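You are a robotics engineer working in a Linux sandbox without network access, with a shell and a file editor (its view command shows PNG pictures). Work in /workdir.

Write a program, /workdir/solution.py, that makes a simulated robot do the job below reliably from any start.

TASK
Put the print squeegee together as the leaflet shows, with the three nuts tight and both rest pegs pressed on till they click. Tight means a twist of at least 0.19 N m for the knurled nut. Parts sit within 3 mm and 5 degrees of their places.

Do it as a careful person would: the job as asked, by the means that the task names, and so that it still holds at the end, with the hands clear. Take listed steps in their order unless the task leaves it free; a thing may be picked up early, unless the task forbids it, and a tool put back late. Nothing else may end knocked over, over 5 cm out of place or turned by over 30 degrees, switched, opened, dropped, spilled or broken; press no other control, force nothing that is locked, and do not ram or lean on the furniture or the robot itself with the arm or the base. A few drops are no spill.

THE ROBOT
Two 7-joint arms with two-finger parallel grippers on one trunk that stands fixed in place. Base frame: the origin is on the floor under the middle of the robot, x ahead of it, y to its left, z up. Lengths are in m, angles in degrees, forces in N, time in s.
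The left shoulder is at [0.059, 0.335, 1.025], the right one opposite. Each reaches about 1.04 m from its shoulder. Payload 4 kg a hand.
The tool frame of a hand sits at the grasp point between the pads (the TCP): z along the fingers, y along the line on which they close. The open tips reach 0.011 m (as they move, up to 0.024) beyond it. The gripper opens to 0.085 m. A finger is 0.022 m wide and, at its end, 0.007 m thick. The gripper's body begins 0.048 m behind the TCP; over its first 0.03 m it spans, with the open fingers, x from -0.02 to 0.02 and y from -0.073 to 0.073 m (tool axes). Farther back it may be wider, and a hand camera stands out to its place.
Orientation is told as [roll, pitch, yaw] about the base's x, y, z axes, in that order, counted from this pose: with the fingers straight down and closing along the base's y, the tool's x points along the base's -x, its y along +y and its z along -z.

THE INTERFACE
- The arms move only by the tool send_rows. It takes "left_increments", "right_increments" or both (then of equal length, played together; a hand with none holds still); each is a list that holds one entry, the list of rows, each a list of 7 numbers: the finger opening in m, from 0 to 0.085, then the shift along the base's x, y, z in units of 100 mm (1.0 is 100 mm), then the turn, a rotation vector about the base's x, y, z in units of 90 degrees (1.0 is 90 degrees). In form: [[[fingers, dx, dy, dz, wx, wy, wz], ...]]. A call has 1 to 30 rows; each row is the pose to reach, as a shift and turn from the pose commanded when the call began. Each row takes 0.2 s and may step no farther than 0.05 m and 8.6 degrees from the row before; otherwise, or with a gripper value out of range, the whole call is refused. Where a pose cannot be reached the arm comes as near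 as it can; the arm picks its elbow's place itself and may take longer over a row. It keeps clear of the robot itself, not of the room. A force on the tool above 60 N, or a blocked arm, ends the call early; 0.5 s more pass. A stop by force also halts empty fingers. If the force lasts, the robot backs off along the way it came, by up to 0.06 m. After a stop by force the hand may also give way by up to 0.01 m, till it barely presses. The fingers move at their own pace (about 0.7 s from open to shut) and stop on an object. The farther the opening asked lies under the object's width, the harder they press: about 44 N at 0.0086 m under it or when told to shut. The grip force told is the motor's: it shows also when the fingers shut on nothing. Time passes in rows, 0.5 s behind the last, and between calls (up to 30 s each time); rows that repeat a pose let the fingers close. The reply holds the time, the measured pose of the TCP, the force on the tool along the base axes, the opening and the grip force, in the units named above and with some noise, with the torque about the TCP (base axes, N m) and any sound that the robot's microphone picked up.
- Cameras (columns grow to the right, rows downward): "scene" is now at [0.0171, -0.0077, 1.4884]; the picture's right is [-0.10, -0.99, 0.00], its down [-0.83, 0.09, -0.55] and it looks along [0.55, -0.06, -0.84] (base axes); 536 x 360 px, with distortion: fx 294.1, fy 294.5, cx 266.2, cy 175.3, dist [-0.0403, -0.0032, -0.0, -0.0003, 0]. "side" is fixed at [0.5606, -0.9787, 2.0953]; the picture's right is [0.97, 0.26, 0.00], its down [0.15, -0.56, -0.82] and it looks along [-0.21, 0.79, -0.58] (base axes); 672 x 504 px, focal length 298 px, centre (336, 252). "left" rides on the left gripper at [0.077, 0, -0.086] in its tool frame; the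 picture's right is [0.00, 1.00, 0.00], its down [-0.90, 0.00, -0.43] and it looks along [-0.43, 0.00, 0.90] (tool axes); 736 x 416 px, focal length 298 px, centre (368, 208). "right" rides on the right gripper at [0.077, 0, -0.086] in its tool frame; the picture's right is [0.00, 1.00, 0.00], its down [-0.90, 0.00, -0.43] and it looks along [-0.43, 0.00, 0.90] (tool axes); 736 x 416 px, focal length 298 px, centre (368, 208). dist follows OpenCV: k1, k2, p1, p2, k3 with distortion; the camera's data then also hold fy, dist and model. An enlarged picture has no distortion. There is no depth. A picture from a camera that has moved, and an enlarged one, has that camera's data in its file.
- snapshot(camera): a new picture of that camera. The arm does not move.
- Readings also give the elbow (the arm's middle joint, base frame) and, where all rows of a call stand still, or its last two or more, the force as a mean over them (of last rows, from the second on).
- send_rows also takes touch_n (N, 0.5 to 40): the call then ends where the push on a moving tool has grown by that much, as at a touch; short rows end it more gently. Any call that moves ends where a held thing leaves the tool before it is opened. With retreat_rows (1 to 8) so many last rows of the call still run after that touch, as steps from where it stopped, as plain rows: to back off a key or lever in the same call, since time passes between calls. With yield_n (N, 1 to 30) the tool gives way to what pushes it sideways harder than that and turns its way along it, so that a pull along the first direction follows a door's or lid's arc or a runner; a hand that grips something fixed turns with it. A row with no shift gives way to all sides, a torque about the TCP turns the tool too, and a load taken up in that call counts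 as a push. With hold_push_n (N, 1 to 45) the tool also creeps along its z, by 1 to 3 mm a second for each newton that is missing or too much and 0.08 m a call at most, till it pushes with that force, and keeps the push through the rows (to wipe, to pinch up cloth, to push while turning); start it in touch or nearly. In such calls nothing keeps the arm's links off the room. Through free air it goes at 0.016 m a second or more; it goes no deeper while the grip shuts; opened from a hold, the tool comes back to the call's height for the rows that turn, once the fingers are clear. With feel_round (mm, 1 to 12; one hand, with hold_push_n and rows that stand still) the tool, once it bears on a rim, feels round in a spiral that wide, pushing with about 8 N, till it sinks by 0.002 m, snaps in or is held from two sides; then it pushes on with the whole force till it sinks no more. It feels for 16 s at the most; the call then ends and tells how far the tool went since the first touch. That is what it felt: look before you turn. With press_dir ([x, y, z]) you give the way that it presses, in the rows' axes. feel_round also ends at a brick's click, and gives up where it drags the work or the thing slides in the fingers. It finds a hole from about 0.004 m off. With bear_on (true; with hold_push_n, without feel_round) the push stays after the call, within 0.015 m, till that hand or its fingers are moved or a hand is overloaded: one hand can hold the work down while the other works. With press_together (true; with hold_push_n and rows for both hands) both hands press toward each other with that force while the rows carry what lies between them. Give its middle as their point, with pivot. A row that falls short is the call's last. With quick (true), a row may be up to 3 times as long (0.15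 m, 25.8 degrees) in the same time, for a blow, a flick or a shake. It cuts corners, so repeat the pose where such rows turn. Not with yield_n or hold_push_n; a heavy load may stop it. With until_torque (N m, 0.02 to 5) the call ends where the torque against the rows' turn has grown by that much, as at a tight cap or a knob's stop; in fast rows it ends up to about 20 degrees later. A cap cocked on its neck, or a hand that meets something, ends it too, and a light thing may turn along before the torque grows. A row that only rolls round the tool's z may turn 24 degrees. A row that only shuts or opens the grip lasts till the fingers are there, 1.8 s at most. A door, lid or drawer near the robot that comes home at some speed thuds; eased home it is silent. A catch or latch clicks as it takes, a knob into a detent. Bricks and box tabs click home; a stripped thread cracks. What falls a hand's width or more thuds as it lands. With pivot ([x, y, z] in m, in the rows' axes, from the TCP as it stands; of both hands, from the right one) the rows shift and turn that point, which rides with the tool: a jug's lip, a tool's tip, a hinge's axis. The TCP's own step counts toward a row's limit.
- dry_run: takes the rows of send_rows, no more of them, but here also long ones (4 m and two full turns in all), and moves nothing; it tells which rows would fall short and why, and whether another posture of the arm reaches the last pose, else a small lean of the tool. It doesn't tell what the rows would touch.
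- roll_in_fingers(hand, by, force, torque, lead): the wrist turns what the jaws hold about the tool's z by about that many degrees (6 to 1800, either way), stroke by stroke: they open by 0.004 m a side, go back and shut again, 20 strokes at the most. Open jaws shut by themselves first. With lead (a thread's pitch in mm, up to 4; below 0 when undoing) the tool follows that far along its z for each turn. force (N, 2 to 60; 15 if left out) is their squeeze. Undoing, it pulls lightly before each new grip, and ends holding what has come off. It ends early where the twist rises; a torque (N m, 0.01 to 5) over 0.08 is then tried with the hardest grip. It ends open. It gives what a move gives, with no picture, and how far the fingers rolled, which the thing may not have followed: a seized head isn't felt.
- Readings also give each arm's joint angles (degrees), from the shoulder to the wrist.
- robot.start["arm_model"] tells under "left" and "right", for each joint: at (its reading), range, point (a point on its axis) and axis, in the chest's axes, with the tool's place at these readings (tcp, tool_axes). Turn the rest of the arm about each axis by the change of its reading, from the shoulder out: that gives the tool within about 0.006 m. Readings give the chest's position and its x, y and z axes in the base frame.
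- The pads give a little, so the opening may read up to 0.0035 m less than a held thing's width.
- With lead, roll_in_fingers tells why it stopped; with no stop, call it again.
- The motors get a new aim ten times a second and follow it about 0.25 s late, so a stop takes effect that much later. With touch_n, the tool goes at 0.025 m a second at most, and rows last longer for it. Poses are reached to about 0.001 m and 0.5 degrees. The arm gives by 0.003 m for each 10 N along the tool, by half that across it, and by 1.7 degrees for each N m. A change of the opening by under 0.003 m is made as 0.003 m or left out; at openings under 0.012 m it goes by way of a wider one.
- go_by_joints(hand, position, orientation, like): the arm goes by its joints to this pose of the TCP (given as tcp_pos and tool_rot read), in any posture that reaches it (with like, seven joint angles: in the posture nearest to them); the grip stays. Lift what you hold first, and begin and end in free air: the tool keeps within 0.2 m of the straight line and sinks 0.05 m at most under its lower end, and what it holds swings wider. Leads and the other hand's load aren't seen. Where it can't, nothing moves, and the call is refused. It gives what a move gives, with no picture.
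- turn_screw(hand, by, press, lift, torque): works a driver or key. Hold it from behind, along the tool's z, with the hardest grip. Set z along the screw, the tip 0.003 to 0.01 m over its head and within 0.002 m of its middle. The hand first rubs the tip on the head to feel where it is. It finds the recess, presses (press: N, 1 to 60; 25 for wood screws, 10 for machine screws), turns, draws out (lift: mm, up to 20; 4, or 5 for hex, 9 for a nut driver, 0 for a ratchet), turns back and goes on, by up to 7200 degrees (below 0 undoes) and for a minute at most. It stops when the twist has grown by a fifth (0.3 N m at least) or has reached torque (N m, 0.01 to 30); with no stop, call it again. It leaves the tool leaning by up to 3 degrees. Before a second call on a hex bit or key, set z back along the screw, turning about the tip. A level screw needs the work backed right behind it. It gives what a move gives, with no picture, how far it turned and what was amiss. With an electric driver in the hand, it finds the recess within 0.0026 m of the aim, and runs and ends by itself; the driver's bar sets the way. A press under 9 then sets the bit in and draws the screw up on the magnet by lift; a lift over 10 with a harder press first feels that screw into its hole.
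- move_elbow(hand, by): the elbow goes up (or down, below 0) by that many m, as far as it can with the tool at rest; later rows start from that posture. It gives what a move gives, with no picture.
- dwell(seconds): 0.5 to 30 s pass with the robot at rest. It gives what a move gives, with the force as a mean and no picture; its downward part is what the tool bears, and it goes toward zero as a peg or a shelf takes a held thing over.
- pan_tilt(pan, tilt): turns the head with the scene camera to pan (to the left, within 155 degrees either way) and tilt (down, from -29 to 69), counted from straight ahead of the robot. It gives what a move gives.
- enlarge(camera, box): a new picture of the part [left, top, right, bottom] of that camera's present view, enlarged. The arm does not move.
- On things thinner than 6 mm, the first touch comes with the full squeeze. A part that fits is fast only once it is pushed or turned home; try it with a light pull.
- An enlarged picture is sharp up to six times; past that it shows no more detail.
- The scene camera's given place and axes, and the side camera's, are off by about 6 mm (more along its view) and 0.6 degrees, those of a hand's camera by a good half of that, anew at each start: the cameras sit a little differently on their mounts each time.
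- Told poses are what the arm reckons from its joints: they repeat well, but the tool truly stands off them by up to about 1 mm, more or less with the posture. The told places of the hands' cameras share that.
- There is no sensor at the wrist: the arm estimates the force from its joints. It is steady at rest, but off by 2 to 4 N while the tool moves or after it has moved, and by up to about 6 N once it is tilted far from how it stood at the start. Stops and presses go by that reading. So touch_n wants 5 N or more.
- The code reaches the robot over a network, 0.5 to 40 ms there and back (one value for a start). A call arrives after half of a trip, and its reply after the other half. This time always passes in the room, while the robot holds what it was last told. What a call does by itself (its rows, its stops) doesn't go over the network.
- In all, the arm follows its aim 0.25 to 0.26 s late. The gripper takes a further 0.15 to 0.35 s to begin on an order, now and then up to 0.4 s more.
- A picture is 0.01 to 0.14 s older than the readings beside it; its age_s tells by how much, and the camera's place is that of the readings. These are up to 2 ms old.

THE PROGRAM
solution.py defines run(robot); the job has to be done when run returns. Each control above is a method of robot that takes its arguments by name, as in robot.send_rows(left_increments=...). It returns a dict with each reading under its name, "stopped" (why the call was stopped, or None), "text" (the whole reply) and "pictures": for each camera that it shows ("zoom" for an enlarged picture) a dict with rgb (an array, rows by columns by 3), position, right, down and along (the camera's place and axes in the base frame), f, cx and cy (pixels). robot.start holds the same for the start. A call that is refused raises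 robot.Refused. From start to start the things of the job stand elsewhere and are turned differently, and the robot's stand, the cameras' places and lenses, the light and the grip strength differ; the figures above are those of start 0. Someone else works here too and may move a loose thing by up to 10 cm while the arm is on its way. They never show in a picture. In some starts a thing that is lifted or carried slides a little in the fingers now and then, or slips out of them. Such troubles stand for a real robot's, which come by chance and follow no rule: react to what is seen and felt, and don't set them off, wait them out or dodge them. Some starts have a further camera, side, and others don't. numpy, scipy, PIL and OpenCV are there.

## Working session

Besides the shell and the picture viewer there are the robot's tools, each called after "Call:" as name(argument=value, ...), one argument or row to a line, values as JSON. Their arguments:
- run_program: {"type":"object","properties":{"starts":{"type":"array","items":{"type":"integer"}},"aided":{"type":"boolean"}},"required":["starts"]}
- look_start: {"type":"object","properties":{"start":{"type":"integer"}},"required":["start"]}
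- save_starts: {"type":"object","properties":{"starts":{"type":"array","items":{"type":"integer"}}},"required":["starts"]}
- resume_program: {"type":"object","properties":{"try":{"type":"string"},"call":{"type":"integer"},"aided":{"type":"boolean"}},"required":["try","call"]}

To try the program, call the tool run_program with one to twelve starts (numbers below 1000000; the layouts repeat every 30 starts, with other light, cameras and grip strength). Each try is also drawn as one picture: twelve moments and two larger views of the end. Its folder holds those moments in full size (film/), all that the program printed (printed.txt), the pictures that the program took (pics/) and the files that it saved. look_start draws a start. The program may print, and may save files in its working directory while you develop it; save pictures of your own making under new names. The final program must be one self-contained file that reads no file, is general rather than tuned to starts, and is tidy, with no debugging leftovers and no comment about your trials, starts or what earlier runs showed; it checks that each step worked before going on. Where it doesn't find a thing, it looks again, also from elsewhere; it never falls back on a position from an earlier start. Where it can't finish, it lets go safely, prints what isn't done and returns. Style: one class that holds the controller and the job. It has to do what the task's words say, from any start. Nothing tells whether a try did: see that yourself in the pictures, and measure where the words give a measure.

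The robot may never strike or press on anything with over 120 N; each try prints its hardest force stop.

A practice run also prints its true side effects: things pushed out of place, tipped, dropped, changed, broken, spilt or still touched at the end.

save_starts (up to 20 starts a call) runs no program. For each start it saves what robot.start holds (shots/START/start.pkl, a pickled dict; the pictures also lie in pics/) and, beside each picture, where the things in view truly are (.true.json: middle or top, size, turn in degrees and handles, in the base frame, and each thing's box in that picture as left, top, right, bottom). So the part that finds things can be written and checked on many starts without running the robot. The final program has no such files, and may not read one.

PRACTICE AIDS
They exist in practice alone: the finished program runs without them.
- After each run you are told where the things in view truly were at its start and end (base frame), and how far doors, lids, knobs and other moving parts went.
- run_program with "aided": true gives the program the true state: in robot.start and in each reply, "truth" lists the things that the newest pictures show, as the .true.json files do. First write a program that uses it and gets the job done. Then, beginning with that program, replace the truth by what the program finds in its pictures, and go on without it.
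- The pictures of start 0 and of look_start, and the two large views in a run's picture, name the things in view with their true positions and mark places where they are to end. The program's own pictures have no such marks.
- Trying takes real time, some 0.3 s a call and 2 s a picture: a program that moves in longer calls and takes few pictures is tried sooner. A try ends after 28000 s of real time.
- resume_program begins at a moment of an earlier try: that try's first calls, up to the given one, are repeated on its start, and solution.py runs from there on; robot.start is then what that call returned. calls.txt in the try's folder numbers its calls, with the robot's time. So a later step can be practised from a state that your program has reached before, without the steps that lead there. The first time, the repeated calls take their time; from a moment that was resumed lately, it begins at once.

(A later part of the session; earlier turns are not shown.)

View /workdir/pics/m.png

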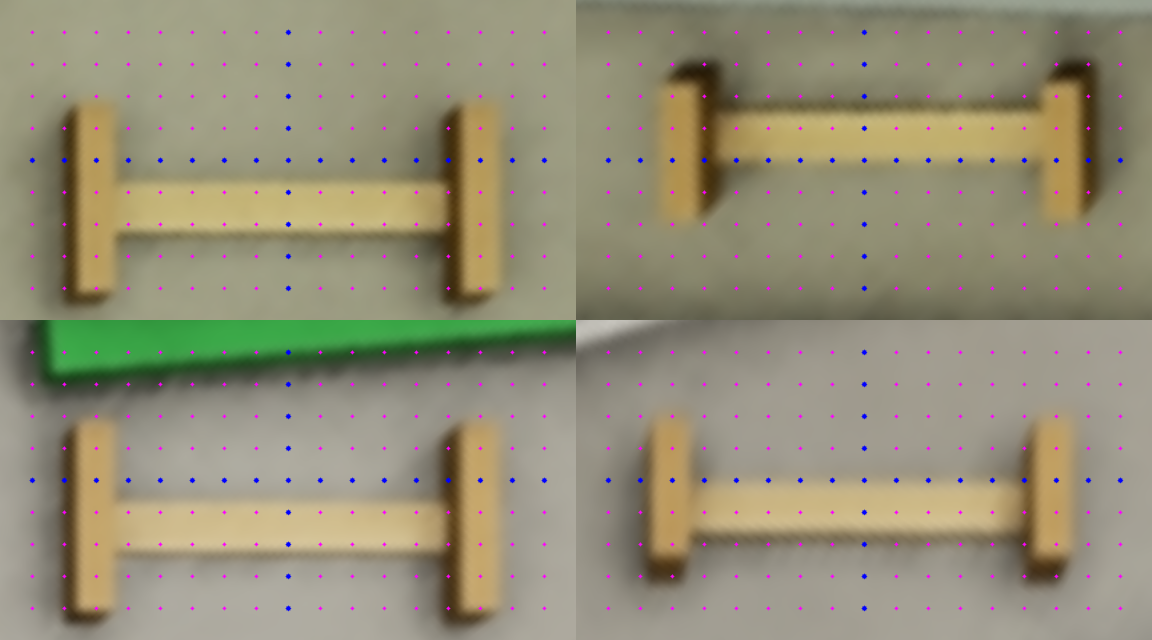

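```bash
cd /workdir && wc -l src/*.py dev/*.py && cat src/0_head.py src/1_motion.py
```

```text
   131 src/0_head.py
   164 src/1_motion.py
   262 src/2_vision.py
   151 src/3_plan.py
   264 src/4_find.py
   213 src/5_handle.py
   193 src/6_round.py
   185 src/7_fit.py
   117 src/8_job.py
    56 dev/ba1.py
    44 dev/base.py
    27 dev/e1.py
     8 dev/e10.py
    25 dev/e2.py
    12 dev/e3.py
    29 dev/e4.py
    23 dev/e5.py
    13 dev/e6.py
    10 dev/e7.py
     6 dev/e8.py
     8 dev/e9.py
     1 dev/full.py
    18 dev/geo1.py
    17 dev/geo2.py
    41 dev/geo3.py
    11 dev/geo4.py
    12 dev/mont.py
    46 dev/off.py
     9 dev/sub.py
    32 dev/t1.py
     4 dev/t2.py
     5 dev/t3.py
    11 dev/t4.py
    21 dev/t5.py
    13 dev/t6.py
    14 dev/t7.py
    53 dev/tail.py
  2249 total
"""Puts the print squeegee together: rubber, clamp bar, three knurled nuts, two rest pegs.

Lengths are in mm and angles in degrees. A pose is a 4 x 4 matrix in the base frame.
The handle, the rubber and the bar have their x along the row of studs or holes, with the
middle one at the origin, and their y toward the handle's tube. Their z counts from the table
(handle) or from the top face (rubber, bar). A nut's or peg's z is its axis, from the open end.
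"""
import itertools
from functools import partial
from types import SimpleNamespace

import cv2
import numpy as np
from scipy.optimize import least_squares
from scipy.spatial.transform import Rotation

HANDS = ("left", "right")
SIDE = {"left": 1, "right": -1}
FINGERS_DOWN = np.diag([-1.0, 1.0, -1.0, 1.0])
WIDE_OPEN = 85.0
FINGER_WIDTH = 22.0
UPPER_ARM, FOREARM, WRIST_BEHIND_TCP = 421.0, 314.0, 309.0
EASY_REACH = 707.0  # from the shoulder, on the level, with the fingers straight down

HALF_LENGTH = 125.0
STUDS = (-90.0, 0.0, 90.0)
PINS = (-45.0, 45.0)
PIN_Y = 38.0
POSTS = {"nut": [(x, 0.0) for x in STUDS], "peg": [(x, PIN_Y) for x in PINS]}
FLANGE_Y, TUBE_Y = (-15.0, 16.0), (16.0, 57.0)
FLANGE_TOP, TUBE_TOP, STUD_TOP, PIN_TOP = 8.0, 24.0, 30.0, 34.0
REST_TOP = 12.0
BORE_RADIUS = 3.8
PLATES = {
    "rubber": SimpleNamespace(y=(-36.0, 14.0), thick=9.0, hole=3.5, seat=17.0),
    "bar": SimpleNamespace(y=(-14.0, 14.0), thick=7.0, hole=3.3, seat=24.0),
}
# Round parts, as (radius, height) pairs.
SHAPES = {
    "nut": ((7.7, 0.0), (12.1, 4.0), (12.1, 13.6), (11.75, 14.0)),
    "peg": ((8.3, 0.0), (9.0, 0.7), (9.0, 21.0), (6.0, 24.0)),
}
STANDING_GRIP = {"nut": 10.5, "peg": 17.0}  # fingertips below the top
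TURNED_GAP = {"nut": 0.5, "peg": 3.0}  # under the fingertips, when a turned part meets the table
ROUND_SPARE = 11.0
TURNING_TILTS = (54, -36)  # of the hand, before and after it turns a part by a right angle
SEATS = {"nut": PLATES["bar"].seat, "peg": TUBE_TOP}
# How far a part that lies on the table may be off along and about its own axes.
FREEDOM = {
    "handle": (8, 8, 1.5, 0.01, 0.1, 4),
    "rubber": (8, 8, 6, 0.5, 2, 4),
    "bar": (8, 8, 6, 0.5, 2, 4),
}
# Things that stay where they are, as boxes in their own frames.
FIXTURES = {
    "rest of rubber": [((-66, 66), (-41, 19), (0, REST_TOP))],
    "rest of bar": [((-66, 66), (-22, 22), (0, REST_TOP))],
    "place for handle": [((-HALF_LENGTH, HALF_LENGTH), (PLATES["rubber"].y[0], TUBE_Y[1]), (-30, -12))],
    "leaflet": [((-216, 216), (-6, 120), (0, 288))],
    "turning hand": [((-r, r), (-r, r), z) for r, z in ((30, (0, 40)), (55, (40, 70)), (75, (70, 100)),
                                                        (102, (100, 200)), (60, (200, 450)))],
}
LEAFLET_LEAN = 20.0
WORK_AREA = ((180, 1050), (-480, 450))
MAP_CELL = 4.0
PITCH = 1.0
TIGHT_TORQUE = 0.25
ROUND_AREA = {"nut": 650, "peg": 560}  # as the head's camera sees them, in square mm
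# Range of hue, and least saturation, against the table's grey.
COLOUR_OF = {"rubber": "green", "bar": "blue", "nut": "brass", "peg": "red"}
COLOURS = {
    "green": (95, 165, 0.14),
    "blue": (200, 250, 0.42),
    "red": (335, 16, 0.42),
    "brass": (28, 64, 0.33),
}


def frame(position=(0, 0, 0), yaw=0.0, tilt=0.0):
    pose = np.eye(4)
    pose[:3, :3] = Rotation.from_euler("yz", [tilt, yaw], degrees=True).as_matrix()
    pose[:3, 3] = position
    return pose


def stance(position, yaw, tilt=0.0):
    """Pose of a hand whose jaws close level; a positive tilt raises its camera."""
    return frame(position, yaw, tilt) @ FINGERS_DOWN


def nudge(change):
    """Pose from a shift and a rotation vector, six numbers in all."""
    pose = frame(change[:3])
    pose[:3, :3] = Rotation.from_rotvec(change[3:], degrees=True).as_matrix()
    return pose


def difference(start, goal):
    """Shift and rotation vector, in the base's axes, from one pose to another."""
    turn = Rotation.from_matrix(goal[:3, :3] @ start[:3, :3].T)
    return goal[:3, 3] - start[:3, 3], turn.as_rotvec(degrees=True)


def place(pose, points):
    return np.asarray(points, float) @ pose[:3, :3].T + pose[:3, 3]


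def raised(pose, height):
    return frame((0, 0, height)) @ pose


def heading(pose):
    return float(np.degrees(np.arctan2(-pose[0, 1], pose[1, 1])))


def lean(pose):
    return float(np.degrees(np.arccos(np.clip(pose[2, 2], -1, 1))))


def corners(xs, ys, zs):
    return np.array(list(itertools.product(xs, ys, zs)), float)


def kind_of(name):
    return name.split()[0]


FOOTPRINT = corners((-HALF_LENGTH, HALF_LENGTH), (PLATES["rubber"].y[0], TUBE_Y[1]), (0, TUBE_TOP))
inverse, norm = np.linalg.inv, np.linalg.norm


class SqueegeeJob:
    def __init__(self, robot):
        self.robot = robot
        self.now = dict(robot.start)
        self.jaws = {hand: WIDE_OPEN for hand in HANDS}
        self.lens = dict(robot.start["pictures"])
        self.mount = {hand: inverse(self.pose(hand)) @ self.told_camera(self.lens[hand]) for hand in HANDS}
        self.mount_error = {camera: np.eye(4) for camera in self.lens}
        self.shoulder = {
            hand: 1000 * (np.array(robot.start["arm_model"][hand]["point"][1]) @ np.array(robot.start["chest axes"])
                          + robot.start["chest position"])
            for hand in HANDS
        }
        self.held = {hand: None for hand in HANDS}
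        self.table = self.table_top = self.bare = self.clutter = None
        self.parts = {}
        self.calibrated = set()
        self.decoys = []
        self.unreached = []
        self.handled = set()
        self.fitted = set()
        self.done = set()

    # ---------------------------------------------------------------- moving

    @staticmethod
    def require(condition, trouble):
        if not condition:
            raise RuntimeError(trouble)

    def ask(self, control, **arguments):
        reply = getattr(self.robot, control)(**arguments)
        self.now.update(reply)
        return reply

    def pose(self, hand):
        pose = frame(1000 * np.array(self.now[hand + "_tcp_pos"]))
        pose[:3, :3] = Rotation.from_euler("xyz", self.now[hand + "_tool_rot"], degrees=True).as_matrix()
        return pose @ FINGERS_DOWN

    def opening(self, hand):
        return 1000 * self.now[hand + "_gripper_width"]

    def rows(self, hand, steps):
        """Rows for a list of (shift, rotation vector) steps."""
        return {hand + "_increments": [[
            [self.jaws[hand] / 1000, *(float(v) / 100 for v in shift), *(float(v) / 90 for v in turn)]
            for shift, turn in steps
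        ]]}

    def send(self, hand, steps, **options):
        return self.ask("send_rows", **self.rows(hand, steps), **options)

    def arm_joints(self, hand, pose):
        """Shoulder, elbow and wrist for a pose of the hand, with the elbow up and out."""
        shoulder, wrist = self.shoulder[hand], pose[:3, 3] - WRIST_BEHIND_TCP * pose[:3, 2]
        stretch = norm(wrist - shoulder)
        ahead = (wrist - shoulder) / stretch
        left = np.array([-ahead[1], ahead[0], 0]) / norm(ahead[:2])
        along = (UPPER_ARM ** 2 - FOREARM ** 2 + stretch ** 2) / (2 * stretch)
        aside = np.sqrt(max(UPPER_ARM ** 2 - along ** 2, 0))
        elbow = shoulder + along * ahead + aside * (0.6 * np.cross(ahead, left) + 0.8 * SIDE[hand] * left)
        return shoulder, elbow, wrist

    def arm_shape(self, hand, pose):
        """The arm's stretch from shoulder to wrist, and the wrist's bend and roll."""
        shoulder, elbow, wrist = self.arm_joints(hand, pose)
        x, y, z = (wrist - elbow) @ pose[:3, :3] / norm(wrist - elbow)
        return norm(wrist - shoulder), np.degrees(np.arccos(z)), np.degrees(np.arctan2(y, x))

    def strain(self, hand, pose):
        """Above zero where the pose is out of the arm's comfortable reach; in mm or degrees."""
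        stretch, bend, roll = self.arm_shape(hand, pose)
        gaps = [difference(pose, missed) for other, missed in self.unreached if other == hand]
        misses = sum(norm(shift) < 45 and norm(turn) < 20 for shift, turn in gaps)
        return max(stretch - 712, 285 - stretch, bend - 110, 20 - bend, abs(roll) - 168) + 15 * misses ** 2

    def line(self, hand, start, goal, pace=30.0, turn_pace=7.5):
        """Evenly spaced poses up to the goal, turning the way round that the wrist allows."""
        roll = self.arm_shape(hand, goal)[2] - self.arm_shape(hand, start)[2]
        yaw = (heading(goal) - heading(start) - roll + 180) % 360 - 180 + roll
        shift = goal[:3, 3] - start[:3, 3]
        rest = difference(start, frame(yaw=-yaw) @ goal)[1]
        count = max(1, int(np.ceil(max(norm(shift) / pace, np.hypot(yaw, norm(rest) * 1.1) / turn_pace))))
        poses = []
        for share in np.arange(1, count + 1) / count:
            pose = frame(yaw=share * yaw) @ nudge(np.r_[0, 0, 0, share * rest]) @ start
            pose[:3, 3] = start[:3, 3] + share * shift
            poses.append(pose)
        return poses

    def follow(self, hand, poses):
        """Plays the poses one to a row. Tells whether the hand got to the last."""
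        for first in range(0, len(poses), 20):
            before = poses[first - 1] if first else self.pose(hand)
            steps = [difference(before, pose) for pose in poses[first:first + 20]]
            if first + 20 >= len(poses):
                steps.append(steps[-1])
            stopped = self.send(hand, steps)["stopped"]
            self.require(not stopped, f"the {hand} arm was stopped on its way: {stopped}")
        return self.is_at(hand, poses[-1])

    def is_at(self, hand, pose):
        shift, turn = difference(self.pose(hand), pose)
        return norm(shift) < 3 and norm(turn) < 1.5

    def move(self, hand, goal, pace=30.0):
        return self.follow(hand, self.line(hand, self.pose(hand), goal, pace))

    def settle(self, hand, goal):
        """Brings the hand as near to the goal as the arm's steps of 1 mm and 0.5 degrees allow."""
        for _ in range(4):
            shift, turn = difference(self.pose(hand), goal)
            if norm(shift) > 30 or norm(turn) > 7:
                self.move(hand, goal)
                continue
            shift = np.where(np.abs(shift) > 0.55, np.round(shift), 0)
            turn = np.where(np.abs(turn) > 0.3, np.round(2 * turn) / 2, 0)
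            if not shift.any() and not turn.any():
                break
            count = int(norm(shift) // 8) + 1
            self.send(hand, [(shift * min(i / count, 1), turn * min(i / count, 1)) for i in range(1, count + 2)])
        if not self.is_at(hand, goal):
            self.note("SHORT", p6(goal @ FINGERS_DOWN), np.array(self.arm_shape(hand, goal)), self.now[hand + "_joint angles"], self.robot.dry_run(**self.rows(hand, [difference(self.pose(hand), goal)]))["text"])
            self.unreached.append((hand, goal))
            raise RuntimeError(f"the {hand} arm does not reach its aim")

    def lift(self, hand, height, pace=12.0, **options):
        """Goes straight up, or down if the height is below zero."""
        count = int(np.clip(np.ceil(abs(height) / pace), 1, 29))
        steps = [((0, 0, height * min(i / count, 1)), (0, 0, 0)) for i in range(1, count + 2)]
        return self.send(hand, steps, **options)

    def lower_to(self, hand, height, force=8.0, pace=2.0):
        """Sinks till the TCP is at that height or something stops it. Returns the height it is short by.

        The joints' friction can pass for a touch, so a stop counts only once a firmer try gets no farther.
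        """
        for extra in (0, 3, 6, 9, 12):
            before = self.pose(hand)[2, 3]
            stopped = self.lift(hand, height - before, pace, touch_n=force + extra)["stopped"]
            now = self.pose(hand)[2, 3]
            if stopped: self.note("   touch", now - height, before - now, self.now[hand + "_ft_force"], [(k, self.now[k]) for k in self.now if "sound" in k or "hear" in k])
            if not stopped or now < height + 0.5 or (extra and before - now < 0.8):
                break
        return now - height

    def unwind(self, hand):
        """Rolls the wrist back from near its stop."""
        angle = self.now[hand + "_joint angles"][6]
        if abs(angle) > 110:
            by = SIDE[hand] * (angle - np.sign(angle) * 60)
            self.send(hand, [((0, 0, 0), (0, 0, by * min(i / 8, 1))) for i in range(1, 10)])

    def set_jaws(self, hand, opening):
        self.jaws[hand] = float(np.clip(opening, 0, WIDE_OPEN))
        self.send(hand, [((0, 0, 0), (0, 0, 0))] * 2)
        return self.opening(hand)

    @staticmethod
    def tip_reach(opening):
        """How far the fingertips stand beyond the TCP at this opening."""
        return np.sqrt(57.5 ** 2 - (opening / 2 - 5.5) ** 2) - 33.1
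```

```bash
cd /workdir && cat src/2_vision.py src/3_plan.py
```

```text
    # ---------------------------------------------------------------- pictures

    @staticmethod
    def told_camera(picture):
        pose = frame(1000 * np.array(picture["position"]))
        pose[:3, :3] = Rotation.from_matrix(np.c_[picture["right"], picture["down"], picture["along"]]).as_matrix()
        return pose

    def make_view(self, picture, camera):
        told = self.pose(camera) @ self.mount[camera] if camera in HANDS else self.told_camera(picture)
        return SimpleNamespace(
            source=camera,
            rgb=cv2.GaussianBlur(picture["rgb"].astype(np.float32), (0, 0), 0.7),
            told=told,
            camera=told @ self.mount_error[camera],
            f=picture["f"],
            centre=np.array([picture["cx"], picture["cy"]]) - 0.5,
            hidden=np.zeros(picture["rgb"].shape[:2], np.uint8),
        )

    def expected_view(self, camera, pose):
        """The whole view, without a picture, of a camera whose carrier is at this pose."""
        lens = self.lens[camera]
        return SimpleNamespace(camera=pose @ self.mount[camera] @ self.mount_error[camera], f=lens["f"],
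                               centre=np.array([lens["cx"], lens["cy"]]) - 0.5,
                               hidden=np.zeros(lens["rgb"].shape[:2], np.uint8))

    def hide(self, view, pose, boxes):
        """Marks what these convex bodies, given by their corners, cover in the picture."""
        for box in boxes:
            pixels = np.clip(self.project(view, place(pose, box)), -2e4, 2e4)
            cv2.fillConvexPoly(view.hidden, cv2.convexHull(pixels.astype(np.int32)), 1)

    def look(self, camera, points=None):
        """A picture taken at rest and enlarged round the given points."""
        self.ask("dwell", seconds=0.5)
        whole = self.expected_view(camera, self.pose(camera) if camera in HANDS else np.eye(4))
        size = np.array(whole.hidden.shape[::-1])
        pixels = np.clip(self.project(whole, points), 0, size) if points is not None else np.outer((0, 1), size)
        half = size / 2 * max(np.max(np.ptp(pixels, axis=0) / size), 1 / 6)
        middle = np.clip((pixels.min(0) + pixels.max(0)) / 2, half, size - half)
        box = [int(round(v)) for v in (*(middle - half), *(middle + half))]
        view = self.make_view(self.ask("enlarge", camera=camera, box=box)["pictures"]["zoom"], camera)
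        if camera in HANDS:
            self.hide(view, self.pose(camera), self.finger_boxes(self.opening(camera)))
        return view

    @staticmethod
    def project(view, points):
        local = (np.asarray(points, float) - view.camera[:3, 3]) @ view.camera[:3, :3]
        return local[..., :2] / np.maximum(local[..., 2:], 1.0) * view.f + view.centre

    @staticmethod
    def on_level(view, pixels, height):
        """Where the rays through these pixels meet a level plane."""
        pixels = np.asarray(pixels, float)
        rays = np.concatenate([(pixels - view.centre) / view.f, np.ones_like(pixels[..., :1])], -1)
        rays = rays @ view.camera[:3, :3].T
        eye = view.camera[:3, 3]
        return eye + rays * (height - eye[2]) / np.minimum(rays[..., 2:], -1e-3)

    @staticmethod
    def sample(image, pixels):
        grid = pixels.reshape(-1, pixels.shape[-2], 2).astype(np.float32)
        values = cv2.remap(image, grid, None, cv2.INTER_LINEAR, borderMode=cv2.BORDER_REPLICATE)
        return values.reshape(*pixels.shape[:-1], *image.shape[2:])

    def in_sight(self, view, pixels):
        inside = np.all((pixels > 2) & (pixels < np.array(view.hidden.shape[::-1]) - 3), axis=-1)
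        return inside & (self.sample(view.hidden, pixels) == 0)

    # ---------------------------------------------------------------- outlines of the parts

    @staticmethod
    def edge(start, end, spacing):
        """Points along a straight edge, each with its direction: rows of six numbers."""
        start, end = np.array(start, float), np.array(end, float)
        count = max(1, round(norm(end - start) / spacing))
        points = start + np.outer((np.arange(count) + 0.5) / count, end - start)
        return np.c_[points, np.tile((end - start) / norm(end - start), (count, 1))]

    @staticmethod
    def ring(centre, radius, count):
        angles = np.linspace(0, 2 * np.pi, count, endpoint=False)
        cos, sin = np.cos(angles), np.sin(angles)
        return np.c_[centre + radius * np.c_[cos, sin, 0 * cos], -sin, cos, 0 * cos]

    def turned(self, shape, foot=(0, 0, 0)):
        """Points on a round body."""
        return np.vstack([self.ring(np.add(foot, (0, 0, z)), radius, 48)[:, :3] for radius, z in shape])

    @staticmethod
    def silhouette(points, eye, spacing):
        """The outline of a convex body as the eye sees it."""
        ahead = points.mean(0) - eye
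        axes = np.linalg.svd(ahead[None])[2][1:]
        flat = (points - eye) @ axes.T / ((points - eye) @ ahead)[:, None] * (ahead @ ahead)
        order = cv2.convexHull(flat.astype(np.float32), returnPoints=False).ravel()
        order = np.r_[order, order[0]]
        along = np.r_[0, np.cumsum(norm(np.diff(flat[order], axis=0), axis=1))]
        stops = np.arange(spacing / 2, along[-1], spacing)
        behind, before = (np.stack([np.interp((stops + step) % along[-1], along, column)
                                    for column in points[order].T], 1) for step in (-0.25, 0.25))
        return np.c_[(before + behind) / 2, (before - behind) / norm(before - behind, axis=1, keepdims=True)]

    def plate_outline(self, name):
        near, far = PLATES[name].y
        pieces = [self.ring((x, 0, 0), PLATES[name].hole, 24) for x in STUDS]
        pieces += [self.edge((-HALF_LENGTH, y, 0), (HALF_LENGTH, y, 0), 6) for y in (near, far)]
        pieces += [self.edge((x, near + 2, 0), (x, far - 2, 0), 3) for x in (-HALF_LENGTH, HALF_LENGTH)]
        return lambda eye: np.vstack(pieces)

    def post_outline(self, x, y, foot, top, eye, spacing=0.8):
        shape = ((2.9, foot), (2.9, top - 1.3), (1.8, top))
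        return self.silhouette(self.turned(shape, (x, y, 0)), eye, spacing)

    def handle_outline(self, eye):
        """Edges of the handle that are in sight with the parts fitted so far."""
        covered = max([FLANGE_TOP] + [PLATES[name].seat for name in PLATES if name in self.fitted])
        pieces = [self.post_outline(x, PIN_Y, TUBE_TOP, PIN_TOP, eye) for x in PINS if ("peg", x) not in self.fitted]
        pieces += [self.edge((x, TUBE_Y[0] + 2, TUBE_TOP), (x, TUBE_Y[1] - 3, TUBE_TOP), 3)
                   for x in (-HALF_LENGTH - 0.4, HALF_LENGTH + 0.4)]
        low = [self.post_outline(x, 0, covered, STUD_TOP, eye) for x in STUDS if ("nut", x) not in self.fitted]
        for kind, x in sorted(self.done - set(PLATES)):
            foot = (x, 0 if kind == "nut" else PIN_Y, SEATS[kind])
            pieces.append(self.silhouette(self.turned(SHAPES[kind], foot), eye, 2.5))
        if "bar" in self.fitted:
            pieces += [self.edge((-HALF_LENGTH, y, covered), (HALF_LENGTH, y, covered), 12) for y in PLATES["bar"].y]
        if covered == FLANGE_TOP:
            end, front = HALF_LENGTH - 0.4, FLANGE_Y[0] + 0.5
            low.append(self.edge((-end, front, covered), (end, front, covered), 6))
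            low += [self.edge((x, front, covered), (x, FLANGE_Y[1], covered), 3) for x in (-end, end)]
        for piece in low:
            share = np.clip((TUBE_TOP - piece[:, 2]) / (eye[2] - piece[:, 2]), 0, 1)
            pieces.append(piece[piece[:, 1] + share * (eye[1] - piece[:, 1]) < TUBE_Y[0] - 1])
        return np.vstack(pieces)

    def round_outline(self, kind):
        body = self.turned(SHAPES[kind])
        foot, top = SHAPES[kind][0], SHAPES[kind][-1]

        def outline(eye):
            rim, aside = self.silhouette(body, eye, 1.0), norm(eye[:2])
            if kind == "nut" and eye[2] - top[1] > aside / 2:
                face = [self.ring((0, 0, top[1]), top[0], 77), self.ring((0, 0, top[1]), BORE_RADIUS, 40)]
                return np.vstack([rim[rim[:, 2] < top[1] - 0.5][::3]] + face)
            if -eye[2] > aside:
                return np.vstack([rim, self.ring((0, 0, 0), foot[0], 50), self.ring((0, 0, 0), BORE_RADIUS, 30)])
            return rim

        return outline

    def outline_of(self, name):
        kind = kind_of(name)
        if kind == "handle":
            return self.handle_outline
        return self.plate_outline(kind) if kind in PLATES else self.round_outline(kind)

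    # ---------------------------------------------------------------- fitting outlines to pictures

    def find_edges(self, view, outline, pose, reach):
        """For each visible point of the outline: its normal, and how far off the picture's edge lies along it."""
        eye = place(inverse(pose), view.camera[:3, 3])
        samples = outline(eye)
        points, tangents = samples[:, :3], samples[:, 3:]
        normals = np.cross(points - eye, tangents)
        normals /= norm(normals, axis=1, keepdims=True)
        pixel = np.median(place(inverse(view.camera) @ pose, points)[:, 2]) / view.f
        step = max(pixel / 2, 0.06)
        count = int(max(reach, 1.5 * pixel) / step) + 2
        offsets = step * np.arange(-count, count + 1)
        lines = points[:, None] + offsets[:, None] * normals[:, None]
        profile = sum(self.sample(view.rgb, self.project(view, place(pose, lines + side * tangents[:, None])))
                      for side in (-0.3, 0, 0.3)) / 3
        slope = norm(profile[:, 2:] - profile[:, :-2], axis=2) * max(pixel, 0.2) / (2 * step)
        peaks = (slope[:, 1:-1] >= slope[:, 2:]) & (slope[:, 1:-1] > slope[:, :-2])
        merit = peaks * slope[:, 1:-1] * np.exp(-(offsets[2:-2] / offsets[-1]) ** 2)
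        best, rows = merit.argmax(1) + 1, np.arange(len(points))
        left, top, right = (slope[rows, best + i] for i in (-1, 0, 1))
        gaps = offsets[best + 1] + step * np.clip((right - left) / (2 * (2 * top - left - right) + 1e-6), -1, 1)
        weights = np.clip((merit.max(1) - 3) / 12, 0, 1)
        seen = self.in_sight(view, self.project(view, place(pose, lines[:, [0, count, -1]]))).all(1)
        return points[seen], normals[seen], gaps[seen], weights[seen], np.full(seen.sum(), max(pixel, 0.35))

    def fit(self, views, outline, pose, freedom, reaches=(2.5, 1.5, 1.0, 0.7, 0.7)):
        """Lays the outline on the pictures' edges. Freedom: how far the pose may be off along and about its axes.

        Returns the pose and the share of the outline that lies on an edge.
        """
        total = np.zeros(6)
        prior = np.diag(1 / np.maximum(freedom, 1e-3) ** 2)
        for reach in reaches:
            found = [self.find_edges(view, outline, pose @ nudge(total), reach) for view in views]
            points, normals, gaps, weights, slack = (np.concatenate(column) for column in zip(*found))
            if len(points) < 20:
                return pose, 0.0
            slopes = np.c_[normals, np.radians(np.cross(points, normals))]
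            change = np.zeros(6)
            for _ in range(5):
                trust = weights / (1 + ((gaps - slopes @ change) / np.maximum(reach / 3, slack / 2)) ** 2) ** 2
                weighted = slopes.T * trust / 0.6 ** 2
                change = np.linalg.solve(weighted @ slopes + prior, weighted @ gaps - prior @ total)
            total += change
        return pose @ nudge(total), float(np.mean(weights * (np.abs(gaps - slopes @ change) < slack + 0.25)))

    def search(self, view, outline, pose, span, turn, step=1.0):
        """The level shift and turn of the pose, within these limits, that best lays the outline on edges."""
        samples = outline(place(inverse(pose), view.camera[:3, 3]))
        samples = samples[::len(samples) // 250 + 1]
        points, tangents = place(pose, samples[:, :3]), samples[:, 3:] @ pose[:3, :3].T
        along = self.project(view, points + 0.1 * tangents) - self.project(view, points)
        down, right = (along / norm(along, axis=1, keepdims=True) * (-1, 1)).T
        blur = max(0.5, 0.5 * step * view.f / place(inverse(view.camera), pose[:3, 3])[2])
        image = cv2.GaussianBlur(view.rgb, (0, 0), blur)
        dx, dy = (cv2.Sobel(image, cv2.CV_32F, *order) * max(blur, 1) / 8 for order in ((1, 0), (0, 1)))
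        tensor = np.dstack([(dx * dx).sum(2), (dx * dy).sum(2), (dy * dy).sum(2)]) * (view.hidden == 0)[..., None]
        tensor[[0, -1]] = tensor[:, [0, -1]] = 0
        across = np.stack([right ** 2, 2 * right * down, down ** 2], 1)
        lengthwise = np.stack([down ** 2, -2 * right * down, right ** 2], 1)
        grid = np.arange(-span, span + step / 2, step)
        shifts = corners(grid, grid, [0])
        size = np.max(norm(points - points.mean(0), axis=1))
        best = (-np.inf, pose)
        for yaw in np.linspace(-turn, turn, 2 * int(np.radians(turn) * size / step) + 1):
            spin = frame(pose[:3, 3], yaw) @ frame(-pose[:3, 3])
            values = self.sample(tensor, self.project(view, place(spin, points) + shifts[:, None]))
            strength = [np.sqrt(np.abs((values * weights).sum(2))) for weights in (across, lengthwise)]
            scores = np.tanh(np.maximum(strength[0] - strength[1], 0) / 15).mean(1)
            if scores.max() > best[0]:
                best = (scores.max(), frame(shifts[scores.argmax()]) @ spin @ pose)
        return best[1]

    # ---------------------------------------------------------------- colours

    @staticmethod
    def balanced(rgb):
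        """The picture scaled so that its commonest grey, the table's, reads 1."""
        pixels = rgb[::4, ::4].reshape(-1, 3)
        top = pixels.max(1)
        grey = pixels[(top > 60) & (top < 250) & (pixels.min(1) > 0.68 * top)]
        return rgb / (np.median(grey, axis=0) if len(grey) > 50 else np.float32(170))

    def colour_mask(self, rgb, colour):
        low, high, least = COLOURS[colour]
        hue, saturation, value = cv2.split(cv2.cvtColor(self.balanced(rgb), cv2.COLOR_RGB2HSV))
        return ((hue - low) % 360 <= (high - low) % 360) & (saturation > least) & (saturation * value > 0.11)

    def patches(self, view, colour, height):
        """Patches of a colour, measured on the level plane at that height."""
        mask = (self.colour_mask(view.rgb, colour) & (view.hidden == 0)).astype(np.uint8)
        found = []
        for contour in cv2.findContours(mask, cv2.RETR_EXTERNAL, cv2.CHAIN_APPROX_NONE)[0]:
            if cv2.contourArea(contour) < 12:
                continue
            rim = self.on_level(view, contour[:, 0], height)[:, :2].astype(np.float32)
            middle, (length, width), yaw = cv2.minAreaRect(rim)
            if width > length:
                length, width, yaw = width, length, yaw + 90
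            found.append(SimpleNamespace(middle=np.array([*middle, height]), length=length, width=width, yaw=yaw,
                                         area=cv2.contourArea(rim), contour=contour))
        return found

    # ---------------------------------------------------------------- room for the hands

    def finger_boxes(self, opening):
        """Corners of the fingers' links and of the palm, in the tool frame."""
        tip, inner = self.tip_reach(opening), opening / 2
        boxes = [corners((-20, 20), (-40, 40), (-100, -48))]
        for side in (-1, 1):
            boxes.append(corners((-11.5, 11.5), (side * inner, side * (inner + 7.5)), (tip - 40, tip)))
            knuckle = corners((-14, 14), (side * inner, side * (inner + 31)), (tip - 56, tip - 39))
            link = corners((-20, 20), (side * 12, side * 68), (-63 - opening / 3, 0))
            link[1::2] = knuckle[::2]
            boxes += [knuckle, link]
        return boxes

    @staticmethod
    def skin(box, spacing):
        """Points over the faces of a body with eight corners."""
        counts = [int(norm(box[step] - box[0]) / spacing) + 2 for step in (4, 2, 1)]
        shares = corners(*(np.linspace(0, 1, count) for count in counts))
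        shares = shares[((shares == 0) | (shares == 1)).any(1)]
        return np.prod(1 - np.abs(shares[:, None] - corners((0, 1), (0, 1), (0, 1))), axis=2) @ box

    def hand_points(self, opening):
        """Points over the whole hand, with its camera and the wrist, in the tool frame."""
        boxes = self.finger_boxes(opening) + [
            corners((64, 100), (-14, 14), (-118, -83)),
            corners((35, 80), (-48, 48), (-172, -134)),
            corners((-56, -35), (-20, 20), (-123, -84)),
        ]
        wrist = [self.ring((0, 0, z), 39 if z > -160 else 48, 14)[:, :3] for z in range(-100, -360, -28)]
        return np.vstack([self.skin(box, 6 if box[:, 2].max() > 0 else 16) for box in boxes] + wrist)

    @staticmethod
    def plate_box(name):
        return corners((-HALF_LENGTH, HALF_LENGTH), PLATES[name].y, (-PLATES[name].thick, 0))

    def handle_boxes(self):
        """The handle with all that has been fitted to it, in the handle's frame."""
        ends = (-HALF_LENGTH, HALF_LENGTH)
        boxes = [corners(ends, FLANGE_Y, (0, FLANGE_TOP)), corners(ends, TUBE_Y, (0, TUBE_TOP))]
        boxes += [self.plate_box(name) + (0, 0, PLATES[name].seat) for name in PLATES if name in self.fitted]
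        for kind, x, y, top in [("nut", x, 0, STUD_TOP) for x in STUDS] + [("peg", x, PIN_Y, PIN_TOP) for x in PINS]:
            radius = 3
            if (kind, x) in self.fitted:
                radius, top = SHAPES[kind][1][0], SEATS[kind] + SHAPES[kind][-1][1]
            boxes.append(corners((x - radius, x + radius), (y - radius, y + radius), (0, top)))
        return boxes

    def part_boxes(self, name):
        kind = kind_of(name)
        if kind == "handle":
            return self.handle_boxes()
        if kind in PLATES:
            return [self.plate_box(kind)]
        if kind in SHAPES:
            radius, height = SHAPES[kind][1][0], SHAPES[kind][-1][1]
            return [corners((-radius, radius), (-radius, radius), (0, height))]
        return [corners(*box) for box in FIXTURES[name]]

    def extent(self, name, margin):
        """Corners of a box round a part, in its own frame."""
        points = np.vstack(self.part_boxes(name))
        return corners(*zip(points.min(0) - (margin, margin, 0), points.max(0) + (margin, margin, 0)))

    @staticmethod
    def as_obstacles(pose, boxes):
        """Each box of a thing at this pose, as the way into the box's frame and its half sizes."""
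        return [(inverse(pose @ frame(box.mean(0))), np.ptp(box, axis=0) / 2) for box in boxes]

    def obstacles(self, without=()):
        carried = [held.name for held in self.held.values() if held]
        return [obstacle for name, pose in self.parts.items() if name not in without and name not in carried
                for obstacle in self.as_obstacles(pose, self.part_boxes(name))]

    @staticmethod
    def clearance(points, obstacles):
        """The least distance from the points to the obstacles; below zero inside one."""
        least = 100.0
        for into, half in obstacles:
            beyond = np.abs(place(into, points)) - half
            inside = beyond.max(1).min()
            if inside < least:
                least = min(least, inside if inside < 0 else norm(np.maximum(beyond, 0), axis=1).min())
        return least

    def loaded_hand(self, hand):
        """Points over the hand as it is now and over what it holds, in the tool frame."""
        points = [self.hand_points(max(self.opening(hand), self.jaws[hand]))]
        if self.held[hand]:
            points += [place(self.held[hand].pose, self.skin(box, 12)) for box in self.part_boxes(self.held[hand].name)]
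        return np.vstack(points)

    def travel(self, hand, goal):
        """Takes the hand to the goal over the things on the table, by the lowest way that is clear."""
        start, points, obstacles = self.pose(hand), self.loaded_hand(hand), self.obstacles()
        pace = 25.0 if self.held[hand] else 40.0
        lowest = [place(pose, points)[:, 2].min() - self.table for pose in (start, goal)]
        back = np.r_[self.shoulder[hand][:2] - (start[:2, 3] + goal[:2, 3]) / 2, 0]
        routes = []
        for height, retreat in ((0, 0), (45, 0), (60, 0), (100, 0), (60, 70), (120, 70), (140, 150), (250, 200)):
            high = [raised(pose, max(0, height - low)) for pose, low in zip((start, goal), lowest)]
            over = self.line(hand, *high, pace)
            for share, pose in zip(np.linspace(0, 1, len(over) + 1)[1:], over):
                pose[:3, 3] += back / norm(back) * retreat * np.sin(np.pi * share)
            room = min(self.clearance(place(pose, points), obstacles) for pose in high + over)
            ends = min(self.clearance(place(pose, points), obstacles) for pose in (start, goal))
            floor = min(place(pose, points)[:, 2].min() for pose in high + over) - self.table
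            strain = max(max(self.arm_shape(hand, pose)[0] for pose in over) - 725, 0)
            routes.append((min(room, floor, 14, ends + 10) - strain / 3 - len(routes) / 10, high, over))
            if min(room, floor) >= 14 and not strain:
                break
        _, high, over = max(routes, key=lambda route: route[0])
        poses = [start]
        for pose in [high[0]] + over + [goal]:
            if norm(pose - poses[-1]) > 1e-6:
                poses += self.line(hand, poses[-1], pose, pace * 1.2, 8.2)
        return self.follow(hand, poses[1:] or [goal]) or self.move(hand, goal)

    def park(self, hand):
        """Takes the hand back beside the trunk, out of the other's way and of the head camera's sight."""
        home = stance((330, 450 * SIDE[hand], self.shoulder[hand][2] + 80), 70 * SIDE[hand])
        if self.is_at(hand, home):
            return
        if self.table is None or not self.travel(hand, home):
            self.lift(hand, max(0, home[2, 3] - self.pose(hand)[2, 3]), 30)
            self.move(hand, home, 40)

    def use(self, hand):
        for other in HANDS:
            if other != hand:
                self.park(other)

    def viewpoint(self, hand, near, points, heights):
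        """A clear pose, turned like the given one and close above it, from which the camera sees most of the points."""
        body, obstacles = self.loaded_hand(hand), self.obstacles()
        blinds = self.finger_boxes(self.jaws[hand] if not self.held[hand] else self.opening(hand))
        if self.held[hand]:
            blinds += [place(self.held[hand].pose, box) for box in self.part_boxes(self.held[hand].name)]
        view = self.expected_view(hand, np.eye(4))
        self.hide(view, np.eye(4), blinds)
        options = []
        for x, y, z in corners((0, -25, -50, -80, 30), (0, -35, 35, -65, 65), heights):
            pose = frame(place(frame(yaw=heading(near)), (x, y, z))) @ near
            seen = self.in_sight(view, self.project(view, place(inverse(pose), points))).mean()
            options.append((100 * seen - norm((x, y, z)) / 10 - max(self.strain(hand, pose), 0), pose))
        options.sort(key=lambda option: -option[0])
        for _, pose in options:
            if self.clearance(place(pose, body), obstacles) > 10:
                return pose
        return raised(near, max(heights))
```

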